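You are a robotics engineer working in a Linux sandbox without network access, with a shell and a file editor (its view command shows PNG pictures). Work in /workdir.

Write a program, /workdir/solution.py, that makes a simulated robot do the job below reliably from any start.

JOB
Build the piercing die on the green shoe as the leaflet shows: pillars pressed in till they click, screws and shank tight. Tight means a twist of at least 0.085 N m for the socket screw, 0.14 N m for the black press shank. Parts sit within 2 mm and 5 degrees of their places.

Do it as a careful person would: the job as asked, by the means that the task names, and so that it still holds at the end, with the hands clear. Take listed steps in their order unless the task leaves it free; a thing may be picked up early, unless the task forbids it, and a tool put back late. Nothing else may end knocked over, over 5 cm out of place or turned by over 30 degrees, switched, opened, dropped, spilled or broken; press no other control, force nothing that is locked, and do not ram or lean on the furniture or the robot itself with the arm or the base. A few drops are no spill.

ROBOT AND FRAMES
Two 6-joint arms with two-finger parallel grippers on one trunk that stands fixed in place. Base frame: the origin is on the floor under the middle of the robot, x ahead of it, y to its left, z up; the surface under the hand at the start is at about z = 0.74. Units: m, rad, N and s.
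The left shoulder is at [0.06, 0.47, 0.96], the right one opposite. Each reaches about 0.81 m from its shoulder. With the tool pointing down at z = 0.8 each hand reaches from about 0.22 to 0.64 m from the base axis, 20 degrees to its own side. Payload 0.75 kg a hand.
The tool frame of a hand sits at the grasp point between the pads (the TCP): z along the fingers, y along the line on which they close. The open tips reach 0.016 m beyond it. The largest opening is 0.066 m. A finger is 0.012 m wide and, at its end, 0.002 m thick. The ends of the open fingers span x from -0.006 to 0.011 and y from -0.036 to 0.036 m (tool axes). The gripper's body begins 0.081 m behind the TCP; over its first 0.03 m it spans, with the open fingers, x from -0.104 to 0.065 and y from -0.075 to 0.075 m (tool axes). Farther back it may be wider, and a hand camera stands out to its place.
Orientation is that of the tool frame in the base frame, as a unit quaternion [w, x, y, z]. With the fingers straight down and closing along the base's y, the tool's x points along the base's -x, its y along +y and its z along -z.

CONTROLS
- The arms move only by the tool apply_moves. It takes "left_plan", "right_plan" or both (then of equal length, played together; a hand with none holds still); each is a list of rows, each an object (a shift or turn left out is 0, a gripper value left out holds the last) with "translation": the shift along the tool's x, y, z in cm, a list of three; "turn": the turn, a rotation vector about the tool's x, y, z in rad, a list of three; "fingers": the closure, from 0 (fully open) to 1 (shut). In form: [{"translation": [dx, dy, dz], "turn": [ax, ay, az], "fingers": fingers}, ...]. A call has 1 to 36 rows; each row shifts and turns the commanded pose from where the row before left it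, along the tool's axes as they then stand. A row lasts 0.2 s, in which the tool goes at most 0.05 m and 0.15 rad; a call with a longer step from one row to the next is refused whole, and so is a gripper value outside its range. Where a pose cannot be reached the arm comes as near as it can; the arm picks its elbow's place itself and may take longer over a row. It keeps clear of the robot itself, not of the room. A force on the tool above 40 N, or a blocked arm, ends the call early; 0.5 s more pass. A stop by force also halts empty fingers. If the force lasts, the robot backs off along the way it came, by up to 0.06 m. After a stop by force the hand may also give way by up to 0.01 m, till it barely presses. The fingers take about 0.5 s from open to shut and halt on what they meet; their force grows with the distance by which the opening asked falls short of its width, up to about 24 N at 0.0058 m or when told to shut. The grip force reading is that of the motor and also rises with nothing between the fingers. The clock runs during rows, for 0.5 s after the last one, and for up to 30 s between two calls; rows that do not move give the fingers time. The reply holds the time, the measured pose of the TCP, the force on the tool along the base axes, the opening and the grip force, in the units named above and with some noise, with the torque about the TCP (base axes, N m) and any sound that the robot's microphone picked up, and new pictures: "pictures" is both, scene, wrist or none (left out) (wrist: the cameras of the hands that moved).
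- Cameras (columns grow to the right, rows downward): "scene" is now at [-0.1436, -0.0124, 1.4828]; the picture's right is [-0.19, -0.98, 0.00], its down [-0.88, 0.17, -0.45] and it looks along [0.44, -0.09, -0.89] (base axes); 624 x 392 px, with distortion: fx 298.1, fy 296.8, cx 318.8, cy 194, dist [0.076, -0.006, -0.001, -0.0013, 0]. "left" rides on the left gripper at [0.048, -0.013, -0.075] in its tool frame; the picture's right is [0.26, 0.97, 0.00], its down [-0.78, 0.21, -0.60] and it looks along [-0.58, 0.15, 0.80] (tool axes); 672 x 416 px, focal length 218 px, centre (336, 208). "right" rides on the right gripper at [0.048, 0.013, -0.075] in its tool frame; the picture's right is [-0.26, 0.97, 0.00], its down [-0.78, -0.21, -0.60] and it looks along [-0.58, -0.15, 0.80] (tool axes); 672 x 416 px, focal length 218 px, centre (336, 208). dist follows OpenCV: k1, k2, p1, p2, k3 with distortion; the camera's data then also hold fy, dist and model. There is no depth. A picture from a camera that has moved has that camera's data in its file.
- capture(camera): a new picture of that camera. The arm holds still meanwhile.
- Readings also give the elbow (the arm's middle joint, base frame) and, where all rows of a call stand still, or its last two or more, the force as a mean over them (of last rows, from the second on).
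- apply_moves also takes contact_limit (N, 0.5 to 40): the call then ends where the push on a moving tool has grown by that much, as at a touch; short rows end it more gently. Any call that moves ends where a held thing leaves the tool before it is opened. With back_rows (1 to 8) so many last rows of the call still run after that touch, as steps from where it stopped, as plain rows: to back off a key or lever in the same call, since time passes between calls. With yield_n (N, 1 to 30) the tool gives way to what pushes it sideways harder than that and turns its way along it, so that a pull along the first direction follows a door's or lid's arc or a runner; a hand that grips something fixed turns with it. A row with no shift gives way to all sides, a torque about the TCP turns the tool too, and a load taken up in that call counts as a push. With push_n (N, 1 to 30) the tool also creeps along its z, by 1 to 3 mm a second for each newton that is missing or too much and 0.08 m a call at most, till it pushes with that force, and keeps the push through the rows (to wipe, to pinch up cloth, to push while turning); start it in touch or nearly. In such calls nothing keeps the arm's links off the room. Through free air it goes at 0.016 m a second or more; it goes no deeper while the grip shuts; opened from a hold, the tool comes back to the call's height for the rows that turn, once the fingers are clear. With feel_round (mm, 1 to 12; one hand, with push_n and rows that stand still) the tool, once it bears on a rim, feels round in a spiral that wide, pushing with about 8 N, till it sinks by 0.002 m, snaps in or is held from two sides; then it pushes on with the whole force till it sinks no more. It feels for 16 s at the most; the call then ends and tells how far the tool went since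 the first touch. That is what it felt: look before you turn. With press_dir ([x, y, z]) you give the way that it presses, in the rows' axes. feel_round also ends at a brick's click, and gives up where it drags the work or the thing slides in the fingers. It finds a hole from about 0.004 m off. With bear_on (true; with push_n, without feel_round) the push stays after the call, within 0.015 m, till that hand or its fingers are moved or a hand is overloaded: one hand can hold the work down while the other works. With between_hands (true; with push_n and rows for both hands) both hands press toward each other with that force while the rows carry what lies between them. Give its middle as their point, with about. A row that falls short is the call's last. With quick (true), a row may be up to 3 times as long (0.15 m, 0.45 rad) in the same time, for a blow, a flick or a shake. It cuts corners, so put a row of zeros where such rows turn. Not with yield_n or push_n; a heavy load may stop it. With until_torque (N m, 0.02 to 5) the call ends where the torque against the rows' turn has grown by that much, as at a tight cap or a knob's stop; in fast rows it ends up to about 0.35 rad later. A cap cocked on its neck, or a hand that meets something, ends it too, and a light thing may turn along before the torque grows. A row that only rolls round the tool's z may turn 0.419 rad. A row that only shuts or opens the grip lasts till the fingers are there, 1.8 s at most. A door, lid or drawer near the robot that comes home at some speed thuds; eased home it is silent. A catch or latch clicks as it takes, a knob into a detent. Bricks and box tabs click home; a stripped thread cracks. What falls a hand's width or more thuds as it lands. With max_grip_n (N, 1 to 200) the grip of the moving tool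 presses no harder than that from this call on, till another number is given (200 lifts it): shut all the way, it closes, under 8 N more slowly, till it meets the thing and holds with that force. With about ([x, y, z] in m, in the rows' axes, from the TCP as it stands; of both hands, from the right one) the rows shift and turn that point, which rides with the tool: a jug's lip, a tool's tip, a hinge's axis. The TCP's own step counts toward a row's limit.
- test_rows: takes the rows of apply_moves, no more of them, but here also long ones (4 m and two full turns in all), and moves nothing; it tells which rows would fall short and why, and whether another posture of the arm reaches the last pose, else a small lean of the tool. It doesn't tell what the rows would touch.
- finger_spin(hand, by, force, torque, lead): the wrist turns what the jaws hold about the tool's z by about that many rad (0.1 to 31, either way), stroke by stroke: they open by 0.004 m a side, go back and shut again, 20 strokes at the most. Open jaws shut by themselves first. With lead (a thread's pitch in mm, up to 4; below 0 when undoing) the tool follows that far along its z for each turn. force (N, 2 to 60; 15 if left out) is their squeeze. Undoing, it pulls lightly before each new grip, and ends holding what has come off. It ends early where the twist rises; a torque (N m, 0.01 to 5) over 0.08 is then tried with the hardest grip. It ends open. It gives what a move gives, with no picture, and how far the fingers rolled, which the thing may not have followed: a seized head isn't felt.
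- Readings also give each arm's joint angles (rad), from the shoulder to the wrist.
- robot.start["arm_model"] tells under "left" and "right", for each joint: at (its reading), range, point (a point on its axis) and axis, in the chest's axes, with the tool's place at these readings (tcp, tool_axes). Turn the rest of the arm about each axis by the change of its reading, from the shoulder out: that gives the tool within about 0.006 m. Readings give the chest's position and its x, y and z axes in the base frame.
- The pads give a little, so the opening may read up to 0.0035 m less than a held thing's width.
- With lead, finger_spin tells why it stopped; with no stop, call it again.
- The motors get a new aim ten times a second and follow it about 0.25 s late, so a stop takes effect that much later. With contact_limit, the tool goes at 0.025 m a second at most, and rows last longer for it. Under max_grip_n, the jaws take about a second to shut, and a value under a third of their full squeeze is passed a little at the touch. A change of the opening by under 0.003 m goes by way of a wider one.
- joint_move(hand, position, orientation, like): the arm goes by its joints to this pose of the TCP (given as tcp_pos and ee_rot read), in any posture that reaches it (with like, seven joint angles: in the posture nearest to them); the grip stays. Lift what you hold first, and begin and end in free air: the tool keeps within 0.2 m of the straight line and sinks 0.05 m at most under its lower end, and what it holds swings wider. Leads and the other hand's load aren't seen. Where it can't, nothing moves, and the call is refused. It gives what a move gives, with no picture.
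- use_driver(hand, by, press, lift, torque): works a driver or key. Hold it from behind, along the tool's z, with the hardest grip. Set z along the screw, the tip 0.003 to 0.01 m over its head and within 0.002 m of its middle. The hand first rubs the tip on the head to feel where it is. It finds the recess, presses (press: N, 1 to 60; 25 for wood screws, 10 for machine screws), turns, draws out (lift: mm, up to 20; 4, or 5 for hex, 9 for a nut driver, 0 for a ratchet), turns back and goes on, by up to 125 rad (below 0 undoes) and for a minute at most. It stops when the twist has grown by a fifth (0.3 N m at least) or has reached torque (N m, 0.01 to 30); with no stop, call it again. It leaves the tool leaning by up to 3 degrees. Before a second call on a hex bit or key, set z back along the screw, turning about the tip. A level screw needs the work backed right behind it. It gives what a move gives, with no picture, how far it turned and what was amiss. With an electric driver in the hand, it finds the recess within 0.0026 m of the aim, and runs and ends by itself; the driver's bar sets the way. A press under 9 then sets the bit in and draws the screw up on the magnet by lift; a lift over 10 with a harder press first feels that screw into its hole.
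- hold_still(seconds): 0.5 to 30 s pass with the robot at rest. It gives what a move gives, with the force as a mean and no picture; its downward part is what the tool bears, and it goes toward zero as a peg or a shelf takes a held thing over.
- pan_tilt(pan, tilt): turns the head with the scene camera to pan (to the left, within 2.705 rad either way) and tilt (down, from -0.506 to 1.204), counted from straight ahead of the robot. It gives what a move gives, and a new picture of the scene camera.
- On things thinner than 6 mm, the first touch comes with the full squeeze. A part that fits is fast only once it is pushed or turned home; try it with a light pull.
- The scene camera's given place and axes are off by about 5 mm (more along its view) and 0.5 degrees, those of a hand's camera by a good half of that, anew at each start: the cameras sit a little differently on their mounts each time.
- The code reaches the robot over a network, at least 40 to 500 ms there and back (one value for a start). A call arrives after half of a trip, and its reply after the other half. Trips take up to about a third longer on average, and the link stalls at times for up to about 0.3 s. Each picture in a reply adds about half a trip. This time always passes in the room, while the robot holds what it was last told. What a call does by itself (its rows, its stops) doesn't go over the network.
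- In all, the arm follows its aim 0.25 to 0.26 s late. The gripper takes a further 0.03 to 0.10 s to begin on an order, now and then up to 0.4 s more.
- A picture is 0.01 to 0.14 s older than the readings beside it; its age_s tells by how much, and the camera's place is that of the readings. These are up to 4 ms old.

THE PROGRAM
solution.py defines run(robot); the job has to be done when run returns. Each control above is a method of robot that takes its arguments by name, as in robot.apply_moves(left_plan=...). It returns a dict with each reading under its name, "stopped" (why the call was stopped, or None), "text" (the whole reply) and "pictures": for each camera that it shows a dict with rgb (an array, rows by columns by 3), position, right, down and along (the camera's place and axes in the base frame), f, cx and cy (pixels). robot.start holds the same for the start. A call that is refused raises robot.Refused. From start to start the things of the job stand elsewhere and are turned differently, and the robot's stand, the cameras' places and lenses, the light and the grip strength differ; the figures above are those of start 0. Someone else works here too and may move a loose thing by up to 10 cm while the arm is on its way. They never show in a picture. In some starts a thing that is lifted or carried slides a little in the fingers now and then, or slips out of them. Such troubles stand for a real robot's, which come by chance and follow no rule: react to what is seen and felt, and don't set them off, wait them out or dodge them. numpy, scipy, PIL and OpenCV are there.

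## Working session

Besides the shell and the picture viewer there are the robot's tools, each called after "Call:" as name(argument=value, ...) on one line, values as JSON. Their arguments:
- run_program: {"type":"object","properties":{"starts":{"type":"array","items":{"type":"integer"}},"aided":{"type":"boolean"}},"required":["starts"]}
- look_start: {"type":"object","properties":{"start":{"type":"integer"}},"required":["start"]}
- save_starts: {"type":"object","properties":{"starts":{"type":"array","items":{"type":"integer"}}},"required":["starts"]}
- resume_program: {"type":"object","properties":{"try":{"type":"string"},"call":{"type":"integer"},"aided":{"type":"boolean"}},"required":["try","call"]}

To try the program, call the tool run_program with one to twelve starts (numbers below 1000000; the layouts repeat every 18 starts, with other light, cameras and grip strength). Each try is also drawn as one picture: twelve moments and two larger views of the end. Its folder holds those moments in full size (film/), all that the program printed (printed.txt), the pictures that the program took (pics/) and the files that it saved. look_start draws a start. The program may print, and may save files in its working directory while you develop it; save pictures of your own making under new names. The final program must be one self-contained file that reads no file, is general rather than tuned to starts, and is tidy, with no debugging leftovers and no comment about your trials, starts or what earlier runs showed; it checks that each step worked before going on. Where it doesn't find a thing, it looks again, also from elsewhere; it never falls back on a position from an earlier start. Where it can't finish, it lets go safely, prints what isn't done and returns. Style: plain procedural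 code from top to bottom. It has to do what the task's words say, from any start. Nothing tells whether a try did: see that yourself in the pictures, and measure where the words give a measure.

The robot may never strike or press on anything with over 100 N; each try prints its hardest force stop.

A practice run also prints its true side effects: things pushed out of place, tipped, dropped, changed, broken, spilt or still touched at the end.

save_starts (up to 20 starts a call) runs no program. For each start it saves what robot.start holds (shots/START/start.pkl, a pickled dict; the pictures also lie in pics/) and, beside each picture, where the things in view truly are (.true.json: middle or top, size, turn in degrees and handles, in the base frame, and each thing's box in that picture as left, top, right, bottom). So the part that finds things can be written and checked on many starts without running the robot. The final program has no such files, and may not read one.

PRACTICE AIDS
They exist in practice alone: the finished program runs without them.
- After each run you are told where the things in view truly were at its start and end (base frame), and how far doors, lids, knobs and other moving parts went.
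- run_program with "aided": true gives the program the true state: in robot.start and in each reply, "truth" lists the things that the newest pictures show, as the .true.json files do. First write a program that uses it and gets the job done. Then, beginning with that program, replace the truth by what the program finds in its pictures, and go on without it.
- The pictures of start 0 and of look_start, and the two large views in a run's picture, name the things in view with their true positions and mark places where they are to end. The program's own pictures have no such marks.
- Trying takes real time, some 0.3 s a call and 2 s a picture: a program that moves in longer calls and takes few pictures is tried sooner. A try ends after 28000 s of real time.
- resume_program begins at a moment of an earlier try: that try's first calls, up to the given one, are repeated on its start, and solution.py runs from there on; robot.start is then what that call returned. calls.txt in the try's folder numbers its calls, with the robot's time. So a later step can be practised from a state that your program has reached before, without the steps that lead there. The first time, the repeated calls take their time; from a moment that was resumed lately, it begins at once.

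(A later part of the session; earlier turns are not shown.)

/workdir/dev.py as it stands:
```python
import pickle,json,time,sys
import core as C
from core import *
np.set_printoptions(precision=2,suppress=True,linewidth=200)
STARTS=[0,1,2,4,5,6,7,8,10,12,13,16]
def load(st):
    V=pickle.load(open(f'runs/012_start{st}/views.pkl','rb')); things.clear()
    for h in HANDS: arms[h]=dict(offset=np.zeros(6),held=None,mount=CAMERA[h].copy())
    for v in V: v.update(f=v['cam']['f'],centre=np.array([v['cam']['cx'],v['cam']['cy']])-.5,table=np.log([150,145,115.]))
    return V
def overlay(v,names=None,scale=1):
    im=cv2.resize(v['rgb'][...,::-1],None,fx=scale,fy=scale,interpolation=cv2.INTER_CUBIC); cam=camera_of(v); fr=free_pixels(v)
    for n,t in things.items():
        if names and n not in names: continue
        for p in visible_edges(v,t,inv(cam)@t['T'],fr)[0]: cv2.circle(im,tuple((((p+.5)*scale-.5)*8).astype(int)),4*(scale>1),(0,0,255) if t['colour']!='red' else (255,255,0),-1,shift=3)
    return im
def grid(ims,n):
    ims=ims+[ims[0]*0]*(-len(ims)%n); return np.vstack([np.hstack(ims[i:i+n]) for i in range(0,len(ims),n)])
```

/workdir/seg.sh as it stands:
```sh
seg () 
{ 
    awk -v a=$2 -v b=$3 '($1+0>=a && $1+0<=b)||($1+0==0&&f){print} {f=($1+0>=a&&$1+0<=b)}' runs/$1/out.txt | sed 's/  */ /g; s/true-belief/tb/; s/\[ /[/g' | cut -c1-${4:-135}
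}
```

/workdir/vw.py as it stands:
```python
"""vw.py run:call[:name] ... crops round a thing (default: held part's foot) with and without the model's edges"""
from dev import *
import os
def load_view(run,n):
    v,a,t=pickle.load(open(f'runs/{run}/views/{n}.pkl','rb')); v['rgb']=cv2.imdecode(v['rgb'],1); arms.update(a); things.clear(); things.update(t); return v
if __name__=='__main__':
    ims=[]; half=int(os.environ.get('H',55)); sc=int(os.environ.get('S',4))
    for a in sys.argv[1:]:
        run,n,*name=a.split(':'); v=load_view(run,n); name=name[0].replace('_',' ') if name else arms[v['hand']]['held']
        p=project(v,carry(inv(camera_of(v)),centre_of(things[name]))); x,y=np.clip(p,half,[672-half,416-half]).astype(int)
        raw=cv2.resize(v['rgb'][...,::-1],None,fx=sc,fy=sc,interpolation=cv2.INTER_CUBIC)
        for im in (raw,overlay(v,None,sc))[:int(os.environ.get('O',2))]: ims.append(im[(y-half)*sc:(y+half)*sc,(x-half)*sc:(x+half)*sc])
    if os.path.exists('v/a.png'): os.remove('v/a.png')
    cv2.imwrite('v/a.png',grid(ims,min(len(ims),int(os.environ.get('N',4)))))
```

```bash
cd /workdir; . seg.sh; seg 031_start39 446 490 120; echo; grep -n "STATE step 9" runs/031_start45/out.txt; awk '/STATE step 9/{f=1} f' runs/031_start45/out.txt | sed 's/  */ /g; s/true-belief/tb/; s/\[ /[/g' | head -32 | cut -c1-120
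```

```text
 451 1064 fit punch 4 s0.67 n44 [-0.4 0.2 -0.1 -0. 0. 0. ] tb [-11.4 0.9 0.1] z[0.75, 0.804] tilt 0 yaw -100.0
 451 1064 = settle 1.6
 455 1070 draw_out left [535.4 214.1 749.9]
 456 1072 = move [-175.9 185.8 35.4] tilt 0.1 F[0. -0. -8.] tz0.02 o11.4
 457 1074 = move [-176.1 185.8 57.5] tilt 0.1 F[1. 0. -8.] tz0.03 o11.4
 458 1075 held punch 4 0.72 0.72 0.65 [0.2 -0.1 -0.1 0. -0.2 0. ] tb [-11.3 1.1 -0.1] z[0.798, 0.853] tilt 0 yaw -100.0
 458 1075 set_down left [49.5 0. 41. ] True
 461 1082 held punch 4 0.68 0.69 0.69 [0.1 -0.1 -0.2 0. -0.2 -0. ] tb [-11.5 0.9 -0.7] z[0.842, 0.896] tilt 0 yaw -134.0
 461 1082 fit die s0.77 n333 [-0.2 0.2 -0.1 0.1 -0. 0. ] tb [-12.2 1.8 11. ] z[0.74, 0.784] tilt 0 yaw -90.0
 461 1082 feed left [348.8 -10. 781. ] 41.5
 462 1084 = trim [49.7 0.6 86.3] tilt 0.1 F[1. -2. 5.] tz-0.05 o11.5
 463 1085 = dip 6.8 [47. -0.7 77.1] tilt 0.7 F[-3. 4. 3.] tz-0.06 o11.5
 464 1087 = move [47.1 -0.6 68.6] tilt 0.5 F[2. -3. 4.] tz-0.02 o11.5
 465 1088 = move [48.1 -0.4 61.4] tilt 0.2 F[2. -4. 5.] tz-0.02 o11.5
 466 1090 = move [47.6 -0.5 53.9] tilt 0.4 F[-1. -0. 4.] tz-0.01 o11.5
 467 1091 = move [47.8 -0.7 46.5] tilt 0.4 F[2. -4. 5.] tz-0.08 o11.5
 468 1092 = move [47.6 -0.5 39.4] tilt 0.4 F[-3. 5. 4.] tz0.02 o11.5
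 468 1092 = feed -1.6
 472 1098 fit die s0.83 n343 [0.3 -0.3 -0.2 -0. -0. -0. ] tb [-12.1 1.5 11. ] z[0.74, 0.784] tilt 0 yaw -90.0
 472 1098 fit punch 4 s0.84 n34 [0.1 0.3 -4.2 -0.4 -0.3 0. ] tb [-12.2 1.8 1.2] z[0.778, 0.832] tilt 0 yaw -135.0
 472 1098 = off_seat 2.8
 472 1098 pick_up punch 4 left c5.7 lean -35
 475 1120 fit punch 4 s0.60 n32 [0.5 0.9 -0. -0. 0. -0. ] tb [-12.8 0.9 1.2] z[0.778, 0.832] tilt 0 yaw -135.0
 480 1128 draw_out left [349.7 -9.1 776.8]
 481 1129 = move [48.3 0.7 61.2] tilt 0.7 F[0. -0. -7.] tz0.22 o11.4
 482 1131 = move [48.9 0.8 85.6] tilt 0.8 F[0. 0. -7.] tz0.22 o11.4
 483 1132 = move [48.6 0.8 100.2] tilt 0.5 F[1. 0. -8.] tz0.21 o11.4
 484 1133 held punch 4 0.50 0.63 0.64 [-0.6 -0.7 -0.3 -0. -0.6 0. ] tb [-12.1 2.1 1.5] z[0.842, 0.896] tilt 0 yaw -135.0
 484 1133 set_down left [49.5 0. 41. ] True
 487 1138 held punch 4 0.64 0.71 0.71 [-0.1 0.1 -0.1 0.1 -0.1 -0. ] tb [-12.6 2. 2. ] z[0.844, 0.898] tilt 0 yaw -135.0
 487 1138 fit die s0.84 n204 [-0. -0. -0. -0.1 -0. 0.1] tb [-12.4 1.8 11. ] z[0.74, 0.784] tilt 0 yaw -90.0
 487 1138 feed left [349.2 -10.3 781. ] 41.5
 489 1141 = trim [49.8 0.1 84.9] tilt 0.1 F[3. -2. 4.] tz-0.27 o11.4
 490 1142 = dip 5.4 [49.5 -0.7 78.7] tilt 0.2 F[1. 0. 3.] tz-0.13 o11.3

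398: 465 1191  == STATE step 9 punch
 465 1191 == STATE step 9 punch
 465 1191 bring punch 4 [49.5 0. 34. ] 7.0
 465 1191 pick_up punch 4 left c0.2 lean 15
 471 1233 fit punch 4 s0.61 n44 [0.4 0.4 -0. -0. 0. 0. ] tb [1.3 -3. 0. ] z[0.75, 0.804] tilt 0 yaw -107.0
 475 1240 draw_out left [545.7 148. 750. ]
 476 1242 = move [-142.8 196.2 33.9] tilt 0.2 F[-2. -1. -7.] tz0.00 o11.2
 477 1244 = move [-143.3 196. 57. ] tilt 0.0 F[0. 0. -7.] tz-0.02 o11.3
 478 1245 held punch 4 0.73 0.82 [2.6 -1. -1. 0.2 -0.9 0. ] tb [-0.4 -2.5 1.2] z[0.798, 0.852] tilt 0 yaw -108.0
 478 1245 set_down left [49.5 0. 41. ] True
 481 1252 held punch 4 0.75 0.83 0.82 [-0. -0.1 -0. 0.1 -0. -0. ] tb [-3. -1.2 0.2] z[0.844, 0.898] tilt 1 yaw -135.0
 481 1252 fit die s0.77 n320 [0.6 0.1 0.1 0.1 -0.1 0.1] tb [-0.7 -1. 11. ] z[0.74, 0.784] tilt 0 yaw -91.0
 481 1252 feed left [349.2 -43.4 781. ] 41.5
 484 1257 = trim [48.8 1.3 83.6] tilt 0.5 F[-2. 3. 3.] tz-0.03 o11.6
 485 1258 = dip 4.1 [49.1 1.6 81.4] tilt 0.5 F[2. -3. 4.] tz0.03 o11.6
 486 1262 = stir 1.5 2.5 [48. -0.9 76.9] tilt 0.8 F[4. -6. 4.] tz-0.05 o11.6
 487 1263 = move [48.4 -0.8 69.1] tilt 0.9 F[0. -3. 4.] tz0.04 o11.6
 488 1265 = move [48.5 -0.5 61. ] tilt 0.7 F[2. -4. 3.] tz0.04 o11.6
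 489 1266 = move [48.6 -0.5 53.4] tilt 0.6 F[2. -4. 4.] tz-0.01 o11.6
 490 1268 = move [48.5 -0.5 46. ] tilt 0.7 F[2. -4. 4.] tz0.03 o11.6
 491 1269 = move [49.1 -0.3 40.4] tilt 0.5 F[0. -3. 5.] tz-0.04 o11.6
 491 1269 = feed -0.6
 495 1276 fit die s0.81 n433 [-0.3 -0.8 -0.3 0.2 -0. 0. ] tb [-1.3 -1.1 11. ] z[0.74, 0.784] tilt 0 yaw -91.0
 495 1276 fit punch 4 s0.79 n34 [0. 0.1 -3.7 -0.2 -0.1 0. ] tb [-2. -0. 0.7] z[0.778, 0.832] tilt 0 yaw -135.0
 495 1276 = off_seat 3.3
 495 1276 pick_up punch 4 left c5.5 lean 35
 498 1292 fit punch 4 s0.80 n36 [-0.3 -0.8 0.1 0. 0. 0. ] tb [-1.7 0.8 0.6] z[0.778, 0.832] tilt 0 yaw -135.0
 500 1296 draw_out left [348.6 -44.8 777.4]
 501 1298 = move [49.5 -0.8 62.1] tilt 0.3 F[-1. 1. -8.] tz0.14 o11.2
 502 1300 = move [49.8 -0.6 86.5] tilt 0.3 F[-0. 0. -7.] tz0.15 o11.2
 503 1302 = move [49.4 -1.2 100.1] tilt 0.3 F[-0. 0. -8.] tz0.13 o11.1
 504 1303 held punch 4 0.81 [0. -0.6 0.6 0. -0.2 0. ] tb [-1.3 0.1 -0.2] z[0.844, 0.899] tilt 1 yaw -135.0
 504 1303 set_down left [49.5 0. 41. ] True
```

```bash
cd /workdir; H=56 S=4 N=4 python vw.py 031_start45:478 031_start45:495:punch_4 031_start45:498:punch_4 031_start45:471:punch_4
```

```text
(no output)
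```

View /workdir/v/a.png

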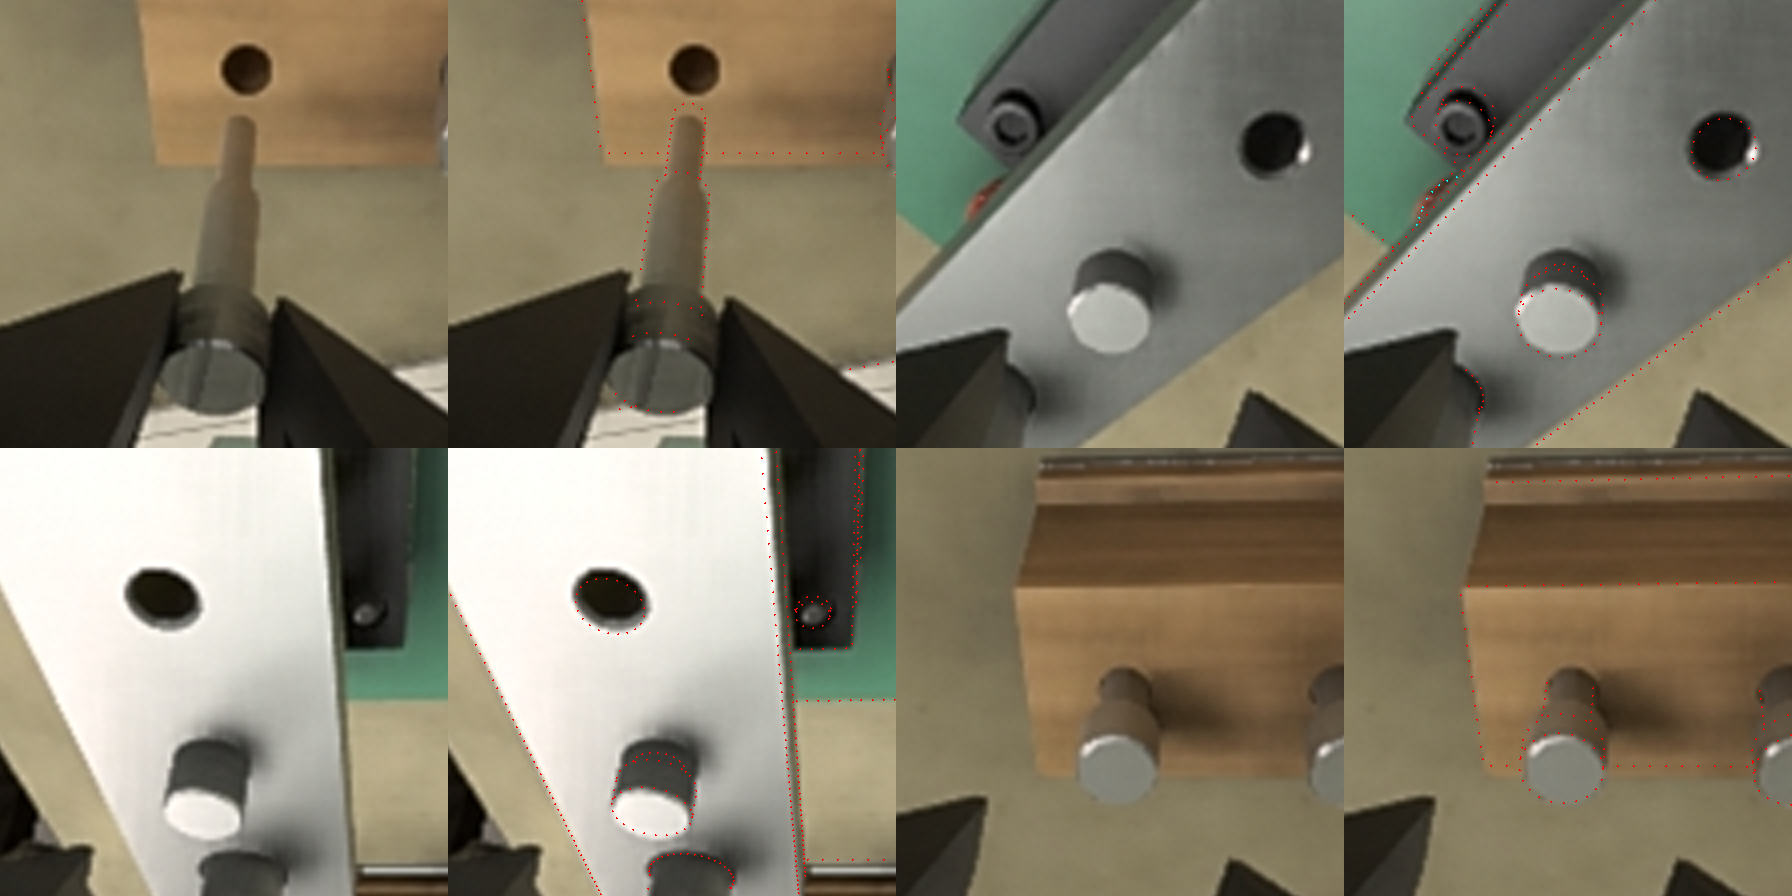

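```bash
cd /workdir; ls; wc -l src/*.py
```

```text
__pycache__
an1.py
an2.py
an3.py
an4.py
an5.py
an6.py
band.py
build.py
cal.pkl
cl.py
core.py
crop.py
dev.py
ed.py
harness.py
kin0.py
lay.py
mont.py
pics
plan18.py
runs
seg.sh
shots
show.py
sm.py
solution.py
src
start0
t1.py
t10.py
t11.py
t12.py
t13.py
t14.py
t15.py
t16.py
t17.py
t18.py
t19.py
t2.py
t20.py
t21.py
t22.py
t23.py
t24.py
t25.py
t26.py
t3.py
t4.py
t5.py
t6.py
t7.py
t8.py
t9.py
v
vis0.py
vis1.py
vw.py
xl.py
xlib.py
   84 src/a_head.py
  182 src/b_arm.py
   97 src/c_parts.py
  257 src/d_see.py
  305 src/e_map.py
  174 src/f_plan.py
  149 src/g_hands.py
  194 src/h_carry.py
  277 src/i_job.py
 1719 total
```

```bash
cd /workdir; cat src/a_head.py src/b_arm.py src/c_parts.py
```

```text
"""Build the piercing die on the green shoe, in the order of its leaflet."""
import cv2
import numpy as np
from scipy.spatial.transform import Rotation

cv2.setNumThreads(1)
MM = 1e-3
DEG = np.pi / 180
TABLE = 0.74
HANDS = ("left", "right")
SIDE = {"left": 1, "right": -1}

link = {}       # the robot
arms = {}       # per hand: readings, servo lag, calibration and the part it holds
things = {}     # everything found on the table, by name


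class Trouble(Exception):
    """A step did not work."""


class Missing(Trouble):
    """A part is not where the map has it."""


# ---------------------------------------------------------------- poses

def pose(position=(0, 0, 0), turn=(0, 0, 0)):
    """A 4x4 pose from a position and a rotation vector."""
    T = np.eye(4)
    T[:3, :3] = cv2.Rodrigues(np.array(turn, float))[0]
    T[:3, 3] = position
    return T


def turn_of(R):
    """The rotation vector of a pose or rotation matrix, exact for small turns."""
    axis = np.array([R[2, 1] - R[1, 2], R[0, 2] - R[2, 0], R[1, 0] - R[0, 1]]) / 2
    sine = np.linalg.norm(axis)
    return axis * np.arctan2(sine, (np.trace(R[:3, :3]) - 1) / 2) / max(sine, 1e-12)


def twist(T):
    return np.r_[T[:3, 3], turn_of(T)]


def nudge(d):
    return pose(d[:3], d[3:])


def inv(T):
    out = np.eye(4)
    out[:3, :3] = T[:3, :3].T
    out[:3, 3] = -T[:3, :3].T @ T[:3, 3]
    return out


def carry(T, points):
    return np.asarray(points) @ T[:3, :3].T + T[:3, 3]


def about_z(angle, position=(0, 0, 0)):
    c, s = np.cos(angle), np.sin(angle)
    return np.array([[c, -s, 0, position[0]], [s, c, 0, position[1]], [0, 0, 1, position[2]], [0, 0, 0, 1.0]])


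def about_y(angle, position=(0, 0, 0)):
    c, s = np.cos(angle), np.sin(angle)
    return np.array([[c, 0, s, position[0]], [0, 1, 0, position[1]], [-s, 0, c, position[2]], [0, 0, 0, 1.0]])


def raised(T, height):
    return about_z(0, (0, 0, height)) @ T


def heading(T):
    return np.arctan2(T[1, 0], T[0, 0])


def tool_pose(position, yaw, lean):
    """Fingers down, leaning toward the direction yaw; with a lean above 0 the camera is underneath."""
    return about_z(yaw, position) @ about_y(np.pi - lean)


# ---------------------------------------------------------------- the arms

SHOULDER = {hand: np.array([0.06, 0.47 * SIDE[hand], 0.96]) for hand in HANDS}
UPPER_ARM = np.array([0.05955, 0, 0.3])
FOREARM, HAND_LENGTH = 0.3, 0.1997
REACH = 0.589
JOINT_LOW = np.array([-2.9, -1.7, 0.1, -2.2, 0.18, -2.99])
JOINT_HIGH = np.array([2.9, 1.215, 3.0, 2.2, 2.1, 2.99])
PACE = np.array([0.075, 0.05, 0.06, 0.13, 0.13, 0.14])
OPEN = 0.066


def forward(hand, q):
    """The tool's pose at joint angles q, and its Jacobian."""
    s = -SIDE[hand]
    base = about_z(s * q[0], SHOULDER[hand])
    upper = base @ about_y(q[1])
    fore = upper @ about_y(q[2], UPPER_ARM)
    roll = fore @ about_z(s * q[3], (0, 0, FOREARM))
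    bend = roll @ about_y(q[4])
    tool = bend @ about_z(s * q[5], (0, 0, HAND_LENGTH))
    axes = np.array([s * base[:3, 2], upper[:3, 1], fore[:3, 1], s * roll[:3, 2], bend[:3, 1], s * tool[:3, 2]])
    levers = tool[:3, 3] - np.array([link[:3, 3] for link in (base, upper, fore, roll, bend, tool)])
    return tool, np.vstack([np.cross(axes, levers).T, axes.T])


def wrist_of(hand, T):
    return T[:3, 3] - HAND_LENGTH * T[:3, 2] - SHOULDER[hand]


def bearing(hand, point):
    return np.arctan2(point[1] - SHOULDER[hand][1], point[0] - SHOULDER[hand][0])


def inverse(hand, T):
    """The joint readings at which the tool truly is at T, or as near as the arm reaches."""
    s, wrist = -SIDE[hand], wrist_of(hand, T)
    upper, kink = np.linalg.norm(UPPER_ARM), np.arctan2(UPPER_ARM[0], UPPER_ARM[2])
    far = min(np.linalg.norm(wrist), REACH + 0.004)
    elbow = np.arccos(np.clip((far ** 2 - upper ** 2 - FOREARM ** 2) / (2 * upper * FOREARM), -1, 1))
    swing = np.arctan2(wrist[1], wrist[0])
    lift = (np.arctan2(np.hypot(*wrist[:2]), wrist[2]) - kink
            - np.arctan2(FOREARM * np.sin(elbow), upper + FOREARM * np.cos(elbow)))
    M = (about_z(swing) @ about_y(lift + elbow + kink))[:3, :3].T @ T[:3, :3]
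    return np.array([s * swing, lift, elbow + kink, s * np.arctan2(M[1, 2], M[0, 2]),
                     np.arccos(np.clip(M[2, 2], -1, 1)), s * np.arctan2(M[2, 1], -M[2, 0])]) - arms[hand]["offset"]


def strain(hand, T):
    """How awkward a pose is for an arm; infinite where it cannot take it."""
    far = np.linalg.norm(wrist_of(hand, T))
    if far > REACH:
        return np.inf
    q = inverse(hand, T)
    if (q < JOINT_LOW).any() or (q > JOINT_HIGH).any():
        return np.inf
    beyond = np.maximum([(far - 0.55) / 0.03, (q[1] - 1.1) / 0.08, (0.7 - q[4]) / 0.25], 0)
    return beyond @ beyond + 0.3 * (q[3] / min(q[4], 1)) ** 2 + 0.1 * q[5] ** 2


def tool_now(hand):
    return forward(hand, arms[hand]["q"] + arms[hand]["offset"])[0]


def take_readings(reply):
    """Keep a reply's readings; the fine TCP reading sharpens the coarse joint angles."""
    for hand in HANDS:
        q = np.delete(reply[hand + "_joint angles"], 2)
        T, J = forward(hand, q)
        J = J[:3]
        q += J.T @ np.linalg.solve(J @ J.T + 0.004 * np.eye(3), reply[hand + "_tcp_pos"] - T[:3, 3])
        arms[hand].update(q=q, opening=reply[hand + "_opening"])
        if arms[hand]["held"]:
            things[arms[hand]["held"]]["T"] = tool_now(hand) @ arms[hand]["grip"]


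def friction_band(hand, q):
    """Middle and half width of the band by which each joint trails its command."""
    T = forward(hand, q)[0]
    weight = 2.3 * np.sin(q[1] + 0.2) + 11.4 * np.hypot(*wrist_of(hand, T)[:2])
    held = arms[hand]["held"]
    load = things[held]["mass"] * 9.81 * np.hypot(*(T[:2, 3] - SHOULDER[hand][:2])) if held else 0.0
    middle = np.array([0, -3.6 * weight - 5.2 * load, -3.0 - 2.3 * load, 0, -1.0, 0])
    half = np.array([2.8, 9.5 + 1.5 * weight + 2.0 * load, 7.0, 2.8, 3.8, 3.2])
    return middle * 1e-3, half * 1e-3


def rows_between(A, B):
    step = twist(inv(A) @ B)
    if abs(step[:5]).max() < 1e-6 and abs(step[5]) < 0.419:
        return [{"turn": [0, 0, float(step[5])]}]
    count = int(max(np.linalg.norm(step[:3]) / 0.048, np.linalg.norm(step[3:]) / 0.145)) + 1
    shifts = [pose(turn=-step[3:] * k / count)[:3, :3] @ step[:3] * 100 / count for k in range(count)]
    return [{"translation": shift.tolist(), "turn": (step[3:] / count).tolist()} for shift in shifts]


def commands_for(hand, path, relax, rub):
    """Joint commands that lead each joint by its friction band, so that the readings follow the path."""
    arm = arms[hand]
    middle, half = friction_band(hand, arm["q"])
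    lead = np.clip((arm["lag"] - middle) / half, -1, 1)
    last, run, commands = arm["q"].copy(), np.zeros(6), []
    for q in path:
        step = np.where(abs(q - last) > 0.0006, q - last, 0)
        run = np.where(step * run < 0, step, run + step)
        lead = np.where(step != 0, np.sign(step), lead)
        last += step
        middle, half = friction_band(hand, q)
        commands.append(q + middle + lead * half + np.sign(step) * rub * np.array([0, 0, 0, 8, 5, 10]) * 1e-3)
    if relax:
        commands += [commands[-1], path[-1] + middle]
    return commands, run, middle + (not relax) * lead * half


def follow(paths, relax=False, touching=False, rub=0.0, fingers=None, **options):
    """Move one or both arms along paths of joint readings. Returns the last reply."""
    plans, ends = {}, {}
    for hand, path in paths.items():
        commands, run, lag = commands_for(hand, path, relax, rub)
        poses = [forward(hand, q)[0] for q in [arms[hand]["q"] + arms[hand]["lag"]] + commands]
        plans[hand] = [row for A, B in zip(poses, poses[1:]) for row in rows_between(A, B)]
        ends[hand] = commands[-1], run, lag
        if fingers is not None:
            plans[hand].insert(0, {"fingers": float(np.clip(1 - fingers / OPEN, 0, 1))})
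    count = max(len(plan) for plan in plans.values())
    before = {hand: arms[hand]["q"] + arms[hand]["lag"] for hand in HANDS}
    for first in range(0, count, 36):
        rows = {hand + "_plan": (plan + [{}] * count)[first:min(first + 36, count)] for hand, plan in plans.items()}
        reply = link["robot"].apply_moves(**rows, **options)
        reply["cut"] = bool(reply["stopped"]) or "out of reach" in reply["text"]
        if reply["cut"]:
            break
    take_readings(reply)
    for hand, arm in arms.items():
        if arm["held"] and ("snap" in reply["text"] or "click" in reply["text"]):
            things[arm["held"]]["clicked"] = True
        if hand not in paths:
            arm["lag"] = before[hand] - arm["q"]
        elif reply["cut"]:
            arm["lag"] = friction_band(hand, arm["q"])[0]
        else:
            command, run, lag = ends[hand]
            arm["lag"] = command - arm["q"]
            if not touching:
                arm["lag"] += np.clip(abs(run) / 0.05, 0, 0.8) * np.clip(lag - arm["lag"], -0.015, 0.015)
    for arm in arms.values():
        if arm["held"] and arm["opening"] < 0.003:
            name, arm["held"] = arm["held"], None
            raise Missing(name + " slipped out of the fingers")
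    return reply


def paced(postures, pace=1.0):
    """Rows along a line of postures that start and end gently, so that no joint falls behind the others."""
    way = np.r_[0, np.cumsum((abs(np.diff(postures, axis=0)) / PACE).max(1) + 1e-9)] / pace
    count = max(1, int(np.ceil(way[-1] + 3 if way[-1] > 4 else 4 * np.sqrt(way[-1]) - 1)))
    steps = np.minimum(np.minimum(np.arange(count) + 1, count - np.arange(count)), 4)
    at = np.cumsum(steps) / steps.sum() * way[-1]
    return list(np.transpose([np.interp(at, way, joint) for joint in np.transpose(postures)]))


def straight(hand, A, B, pace=1.0):
    """Joint readings along the straight line from tool pose A to tool pose B."""
    d = twist(inv(A) @ B)
    return paced([inverse(hand, A @ nudge(d * share)) for share in np.linspace(0, 1, 9)], pace)


def move(hand, T, pace=0.6, **options):
    return follow({hand: straight(hand, tool_now(hand), T, pace)}, **options)


def reset_command(hand, T):
    """Go to T by the joints. Afterwards the arm's command is known exactly."""
    q = inverse(hand, T)
    q += friction_band(hand, q)[0]
    command = forward(hand, q)[0]
    x, y, z, w = Rotation.from_matrix(command[:3, :3]).as_quat()
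    take_readings(link["robot"].joint_move(hand=hand, position=command[:3, 3].tolist(), orientation=[w, x, y, z],
                                           like=np.insert(q, 2, 0).tolist()))
    arms[hand]["lag"] = q - arms[hand]["q"]


# ---------------------------------------------------------------- the parts

def slab(size, colour, holes=(), mass=0.0):
    """A flat thing: its size and holes (x, y, radius) in mm; the origin is under its middle."""
    size = np.array(size) * MM
    corners = np.array([(x, y, z) for x in (-0.5, 0.5) for y in (-0.5, 0.5) for z in (0, 1)]) * size
    return dict(size=size, holes=np.reshape(holes, (-1, 3)) * MM, hull=corners, colour=colour, mass=mass)


def turned(sections, colour, mass=0.0, tip=0.0):
    """A round thing: its sections (radius, from, to) in mm above its foot; lying, its head end is tip degrees up."""
    sections = np.array(sections) * MM
    radius, length = sections[:, 0].max(), sections[:, 2].max()
    hull = [(r * np.cos(a), r * np.sin(a), z) for r, *ends in sections for z in ends for a in np.arange(8) * np.pi / 4]
    return dict(sections=sections, size=np.array([2 * radius, 2 * radius, length]), hull=np.array(hull),
                colour=colour, mass=mass, tip=tip * DEG)


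def drilled(places, radius):
    return [(x, y, radius) for x, y in places]


PILLAR_HOLES = [(-83, 0), (83, 0)]
PUNCH_HOLES = [(-49.5, 0), (-16.5, 0), (16.5, 0), (49.5, 0)]
SCREW_HOLES = [(-57, 21), (57, -21)]
DOWELS = [(-57, -21), (57, 21)]
KINDS = {
    "shoe": slab((208, 96, 22), "green", drilled(PILLAR_HOLES, 8) + drilled(SCREW_HOLES, 2.9)),
    "die plate": slab((132, 56, 11), "steel", drilled(SCREW_HOLES + DOWELS, 3.2) + drilled(PUNCH_HOLES, 2.7), 0.6),
    "stripper": slab((132, 56, 10), "steel", drilled(SCREW_HOLES + DOWELS, 3.2) + drilled(PUNCH_HOLES, 2.9), 0.55),
    "punch plate": slab((198, 42, 10), "steel", drilled(PILLAR_HOLES, 8.45) + drilled(PUNCH_HOLES, 4.45), 0.5),
    "blue plate": slab((198, 42, 10), "blue", drilled(PILLAR_HOLES, 8.4) + [(0, 0, 6)], 0.5),
    "screw": turned([(2.2, 0, 0.8), (2.9, 0.8, 28), (5, 28, 33.7)], "dark", 0.01, 4),
    "pillar": turned([(8, 0, 105), (12, 16.5, 20.5), (6.3, 105, 110)], "steel", 0.17, -2.6),
    "spring": turned([(13, 0, 46)], "red", 0.04),
    "punch": turned([(2.5, 0, 20), (4, 20, 49), (6.5, 49, 54)], "steel", 0.02, 4.7),
    "shank": turned([(6, 0, 9.5), (12.5, 9.5, 49.5)], "dark", 0.14),
    "dowel": turned([(3, 0, 22)], "steel"),
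    "rack": slab((250, 34, 40), "wood"),
    "short rest": slab((92, 160, 20), "wood"),
    "long rest": slab((148, 160, 20), "wood"),
    "block": slab((150, 36, 26), "wood", [(-55, 0, 3.3), (-15, 0, 3.3), (40, 0, 6.3)]),
    "post": slab((33, 33, 60), "wood"),
    "key": turned([(3, 0, 22), (7, 22, 34)], "dark"),
    "handle": slab((62, 25, 26), "orange"),
    "leaflet": slab((430, 20, 300), "white"),
    "base": slab((360, 1400, 150), None),
}


def kind_of(name):
    return name.rstrip(" 1234")


def add_thing(name, T):
    things[name] = dict(KINDS[kind_of(name)], T=T)


def seat_at(x, y, z):
    return pose(np.array([x, y, z]) * MM)


def join_die(name, seat):
    """From now on this thing moves with the shoe."""
    things[name].update(seat=seat, T=things["shoe"]["T"] @ seat)


def die():
    """The shoe and all that sits on it, as one thing."""
    return dict(T=things["shoe"]["T"], members=[thing for thing in things.values() if "seat" in thing])


def move_die(T):
    level = about_z(heading(T), (*T[:2, 3], TABLE))
    for thing in die()["members"]:
        thing["T"] = level @ thing["seat"]


def centre_of(thing):
    return carry(thing["T"], (0, 0, thing["size"][2] / 2))


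def lying(thing, middle, yaw):
    """The pose of a round thing that lies on the table with its head toward yaw."""
    T = about_z(yaw, (*middle, 0)) @ about_y(np.pi / 2 - thing["tip"]) @ pose((0, 0, -thing["size"][2] / 2))
    return raised(T, TABLE - carry(T, thing["hull"])[:, 2].min())


def distance(thing, points):
    """About how far points are from a thing's surface; below 0 inside it."""
    p = carry(inv(thing["T"]), points)
    if "sections" not in thing:
        return (abs(p - thing["size"] * [0, 0, 0.5]) - thing["size"] / 2).max(-1)
    out, z = np.hypot(p[..., 0], p[..., 1]), p[..., 2]
    return np.min([np.maximum(out - radius, np.maximum(low - z, z - high)) for radius, low, high in thing["sections"]], 0)
```

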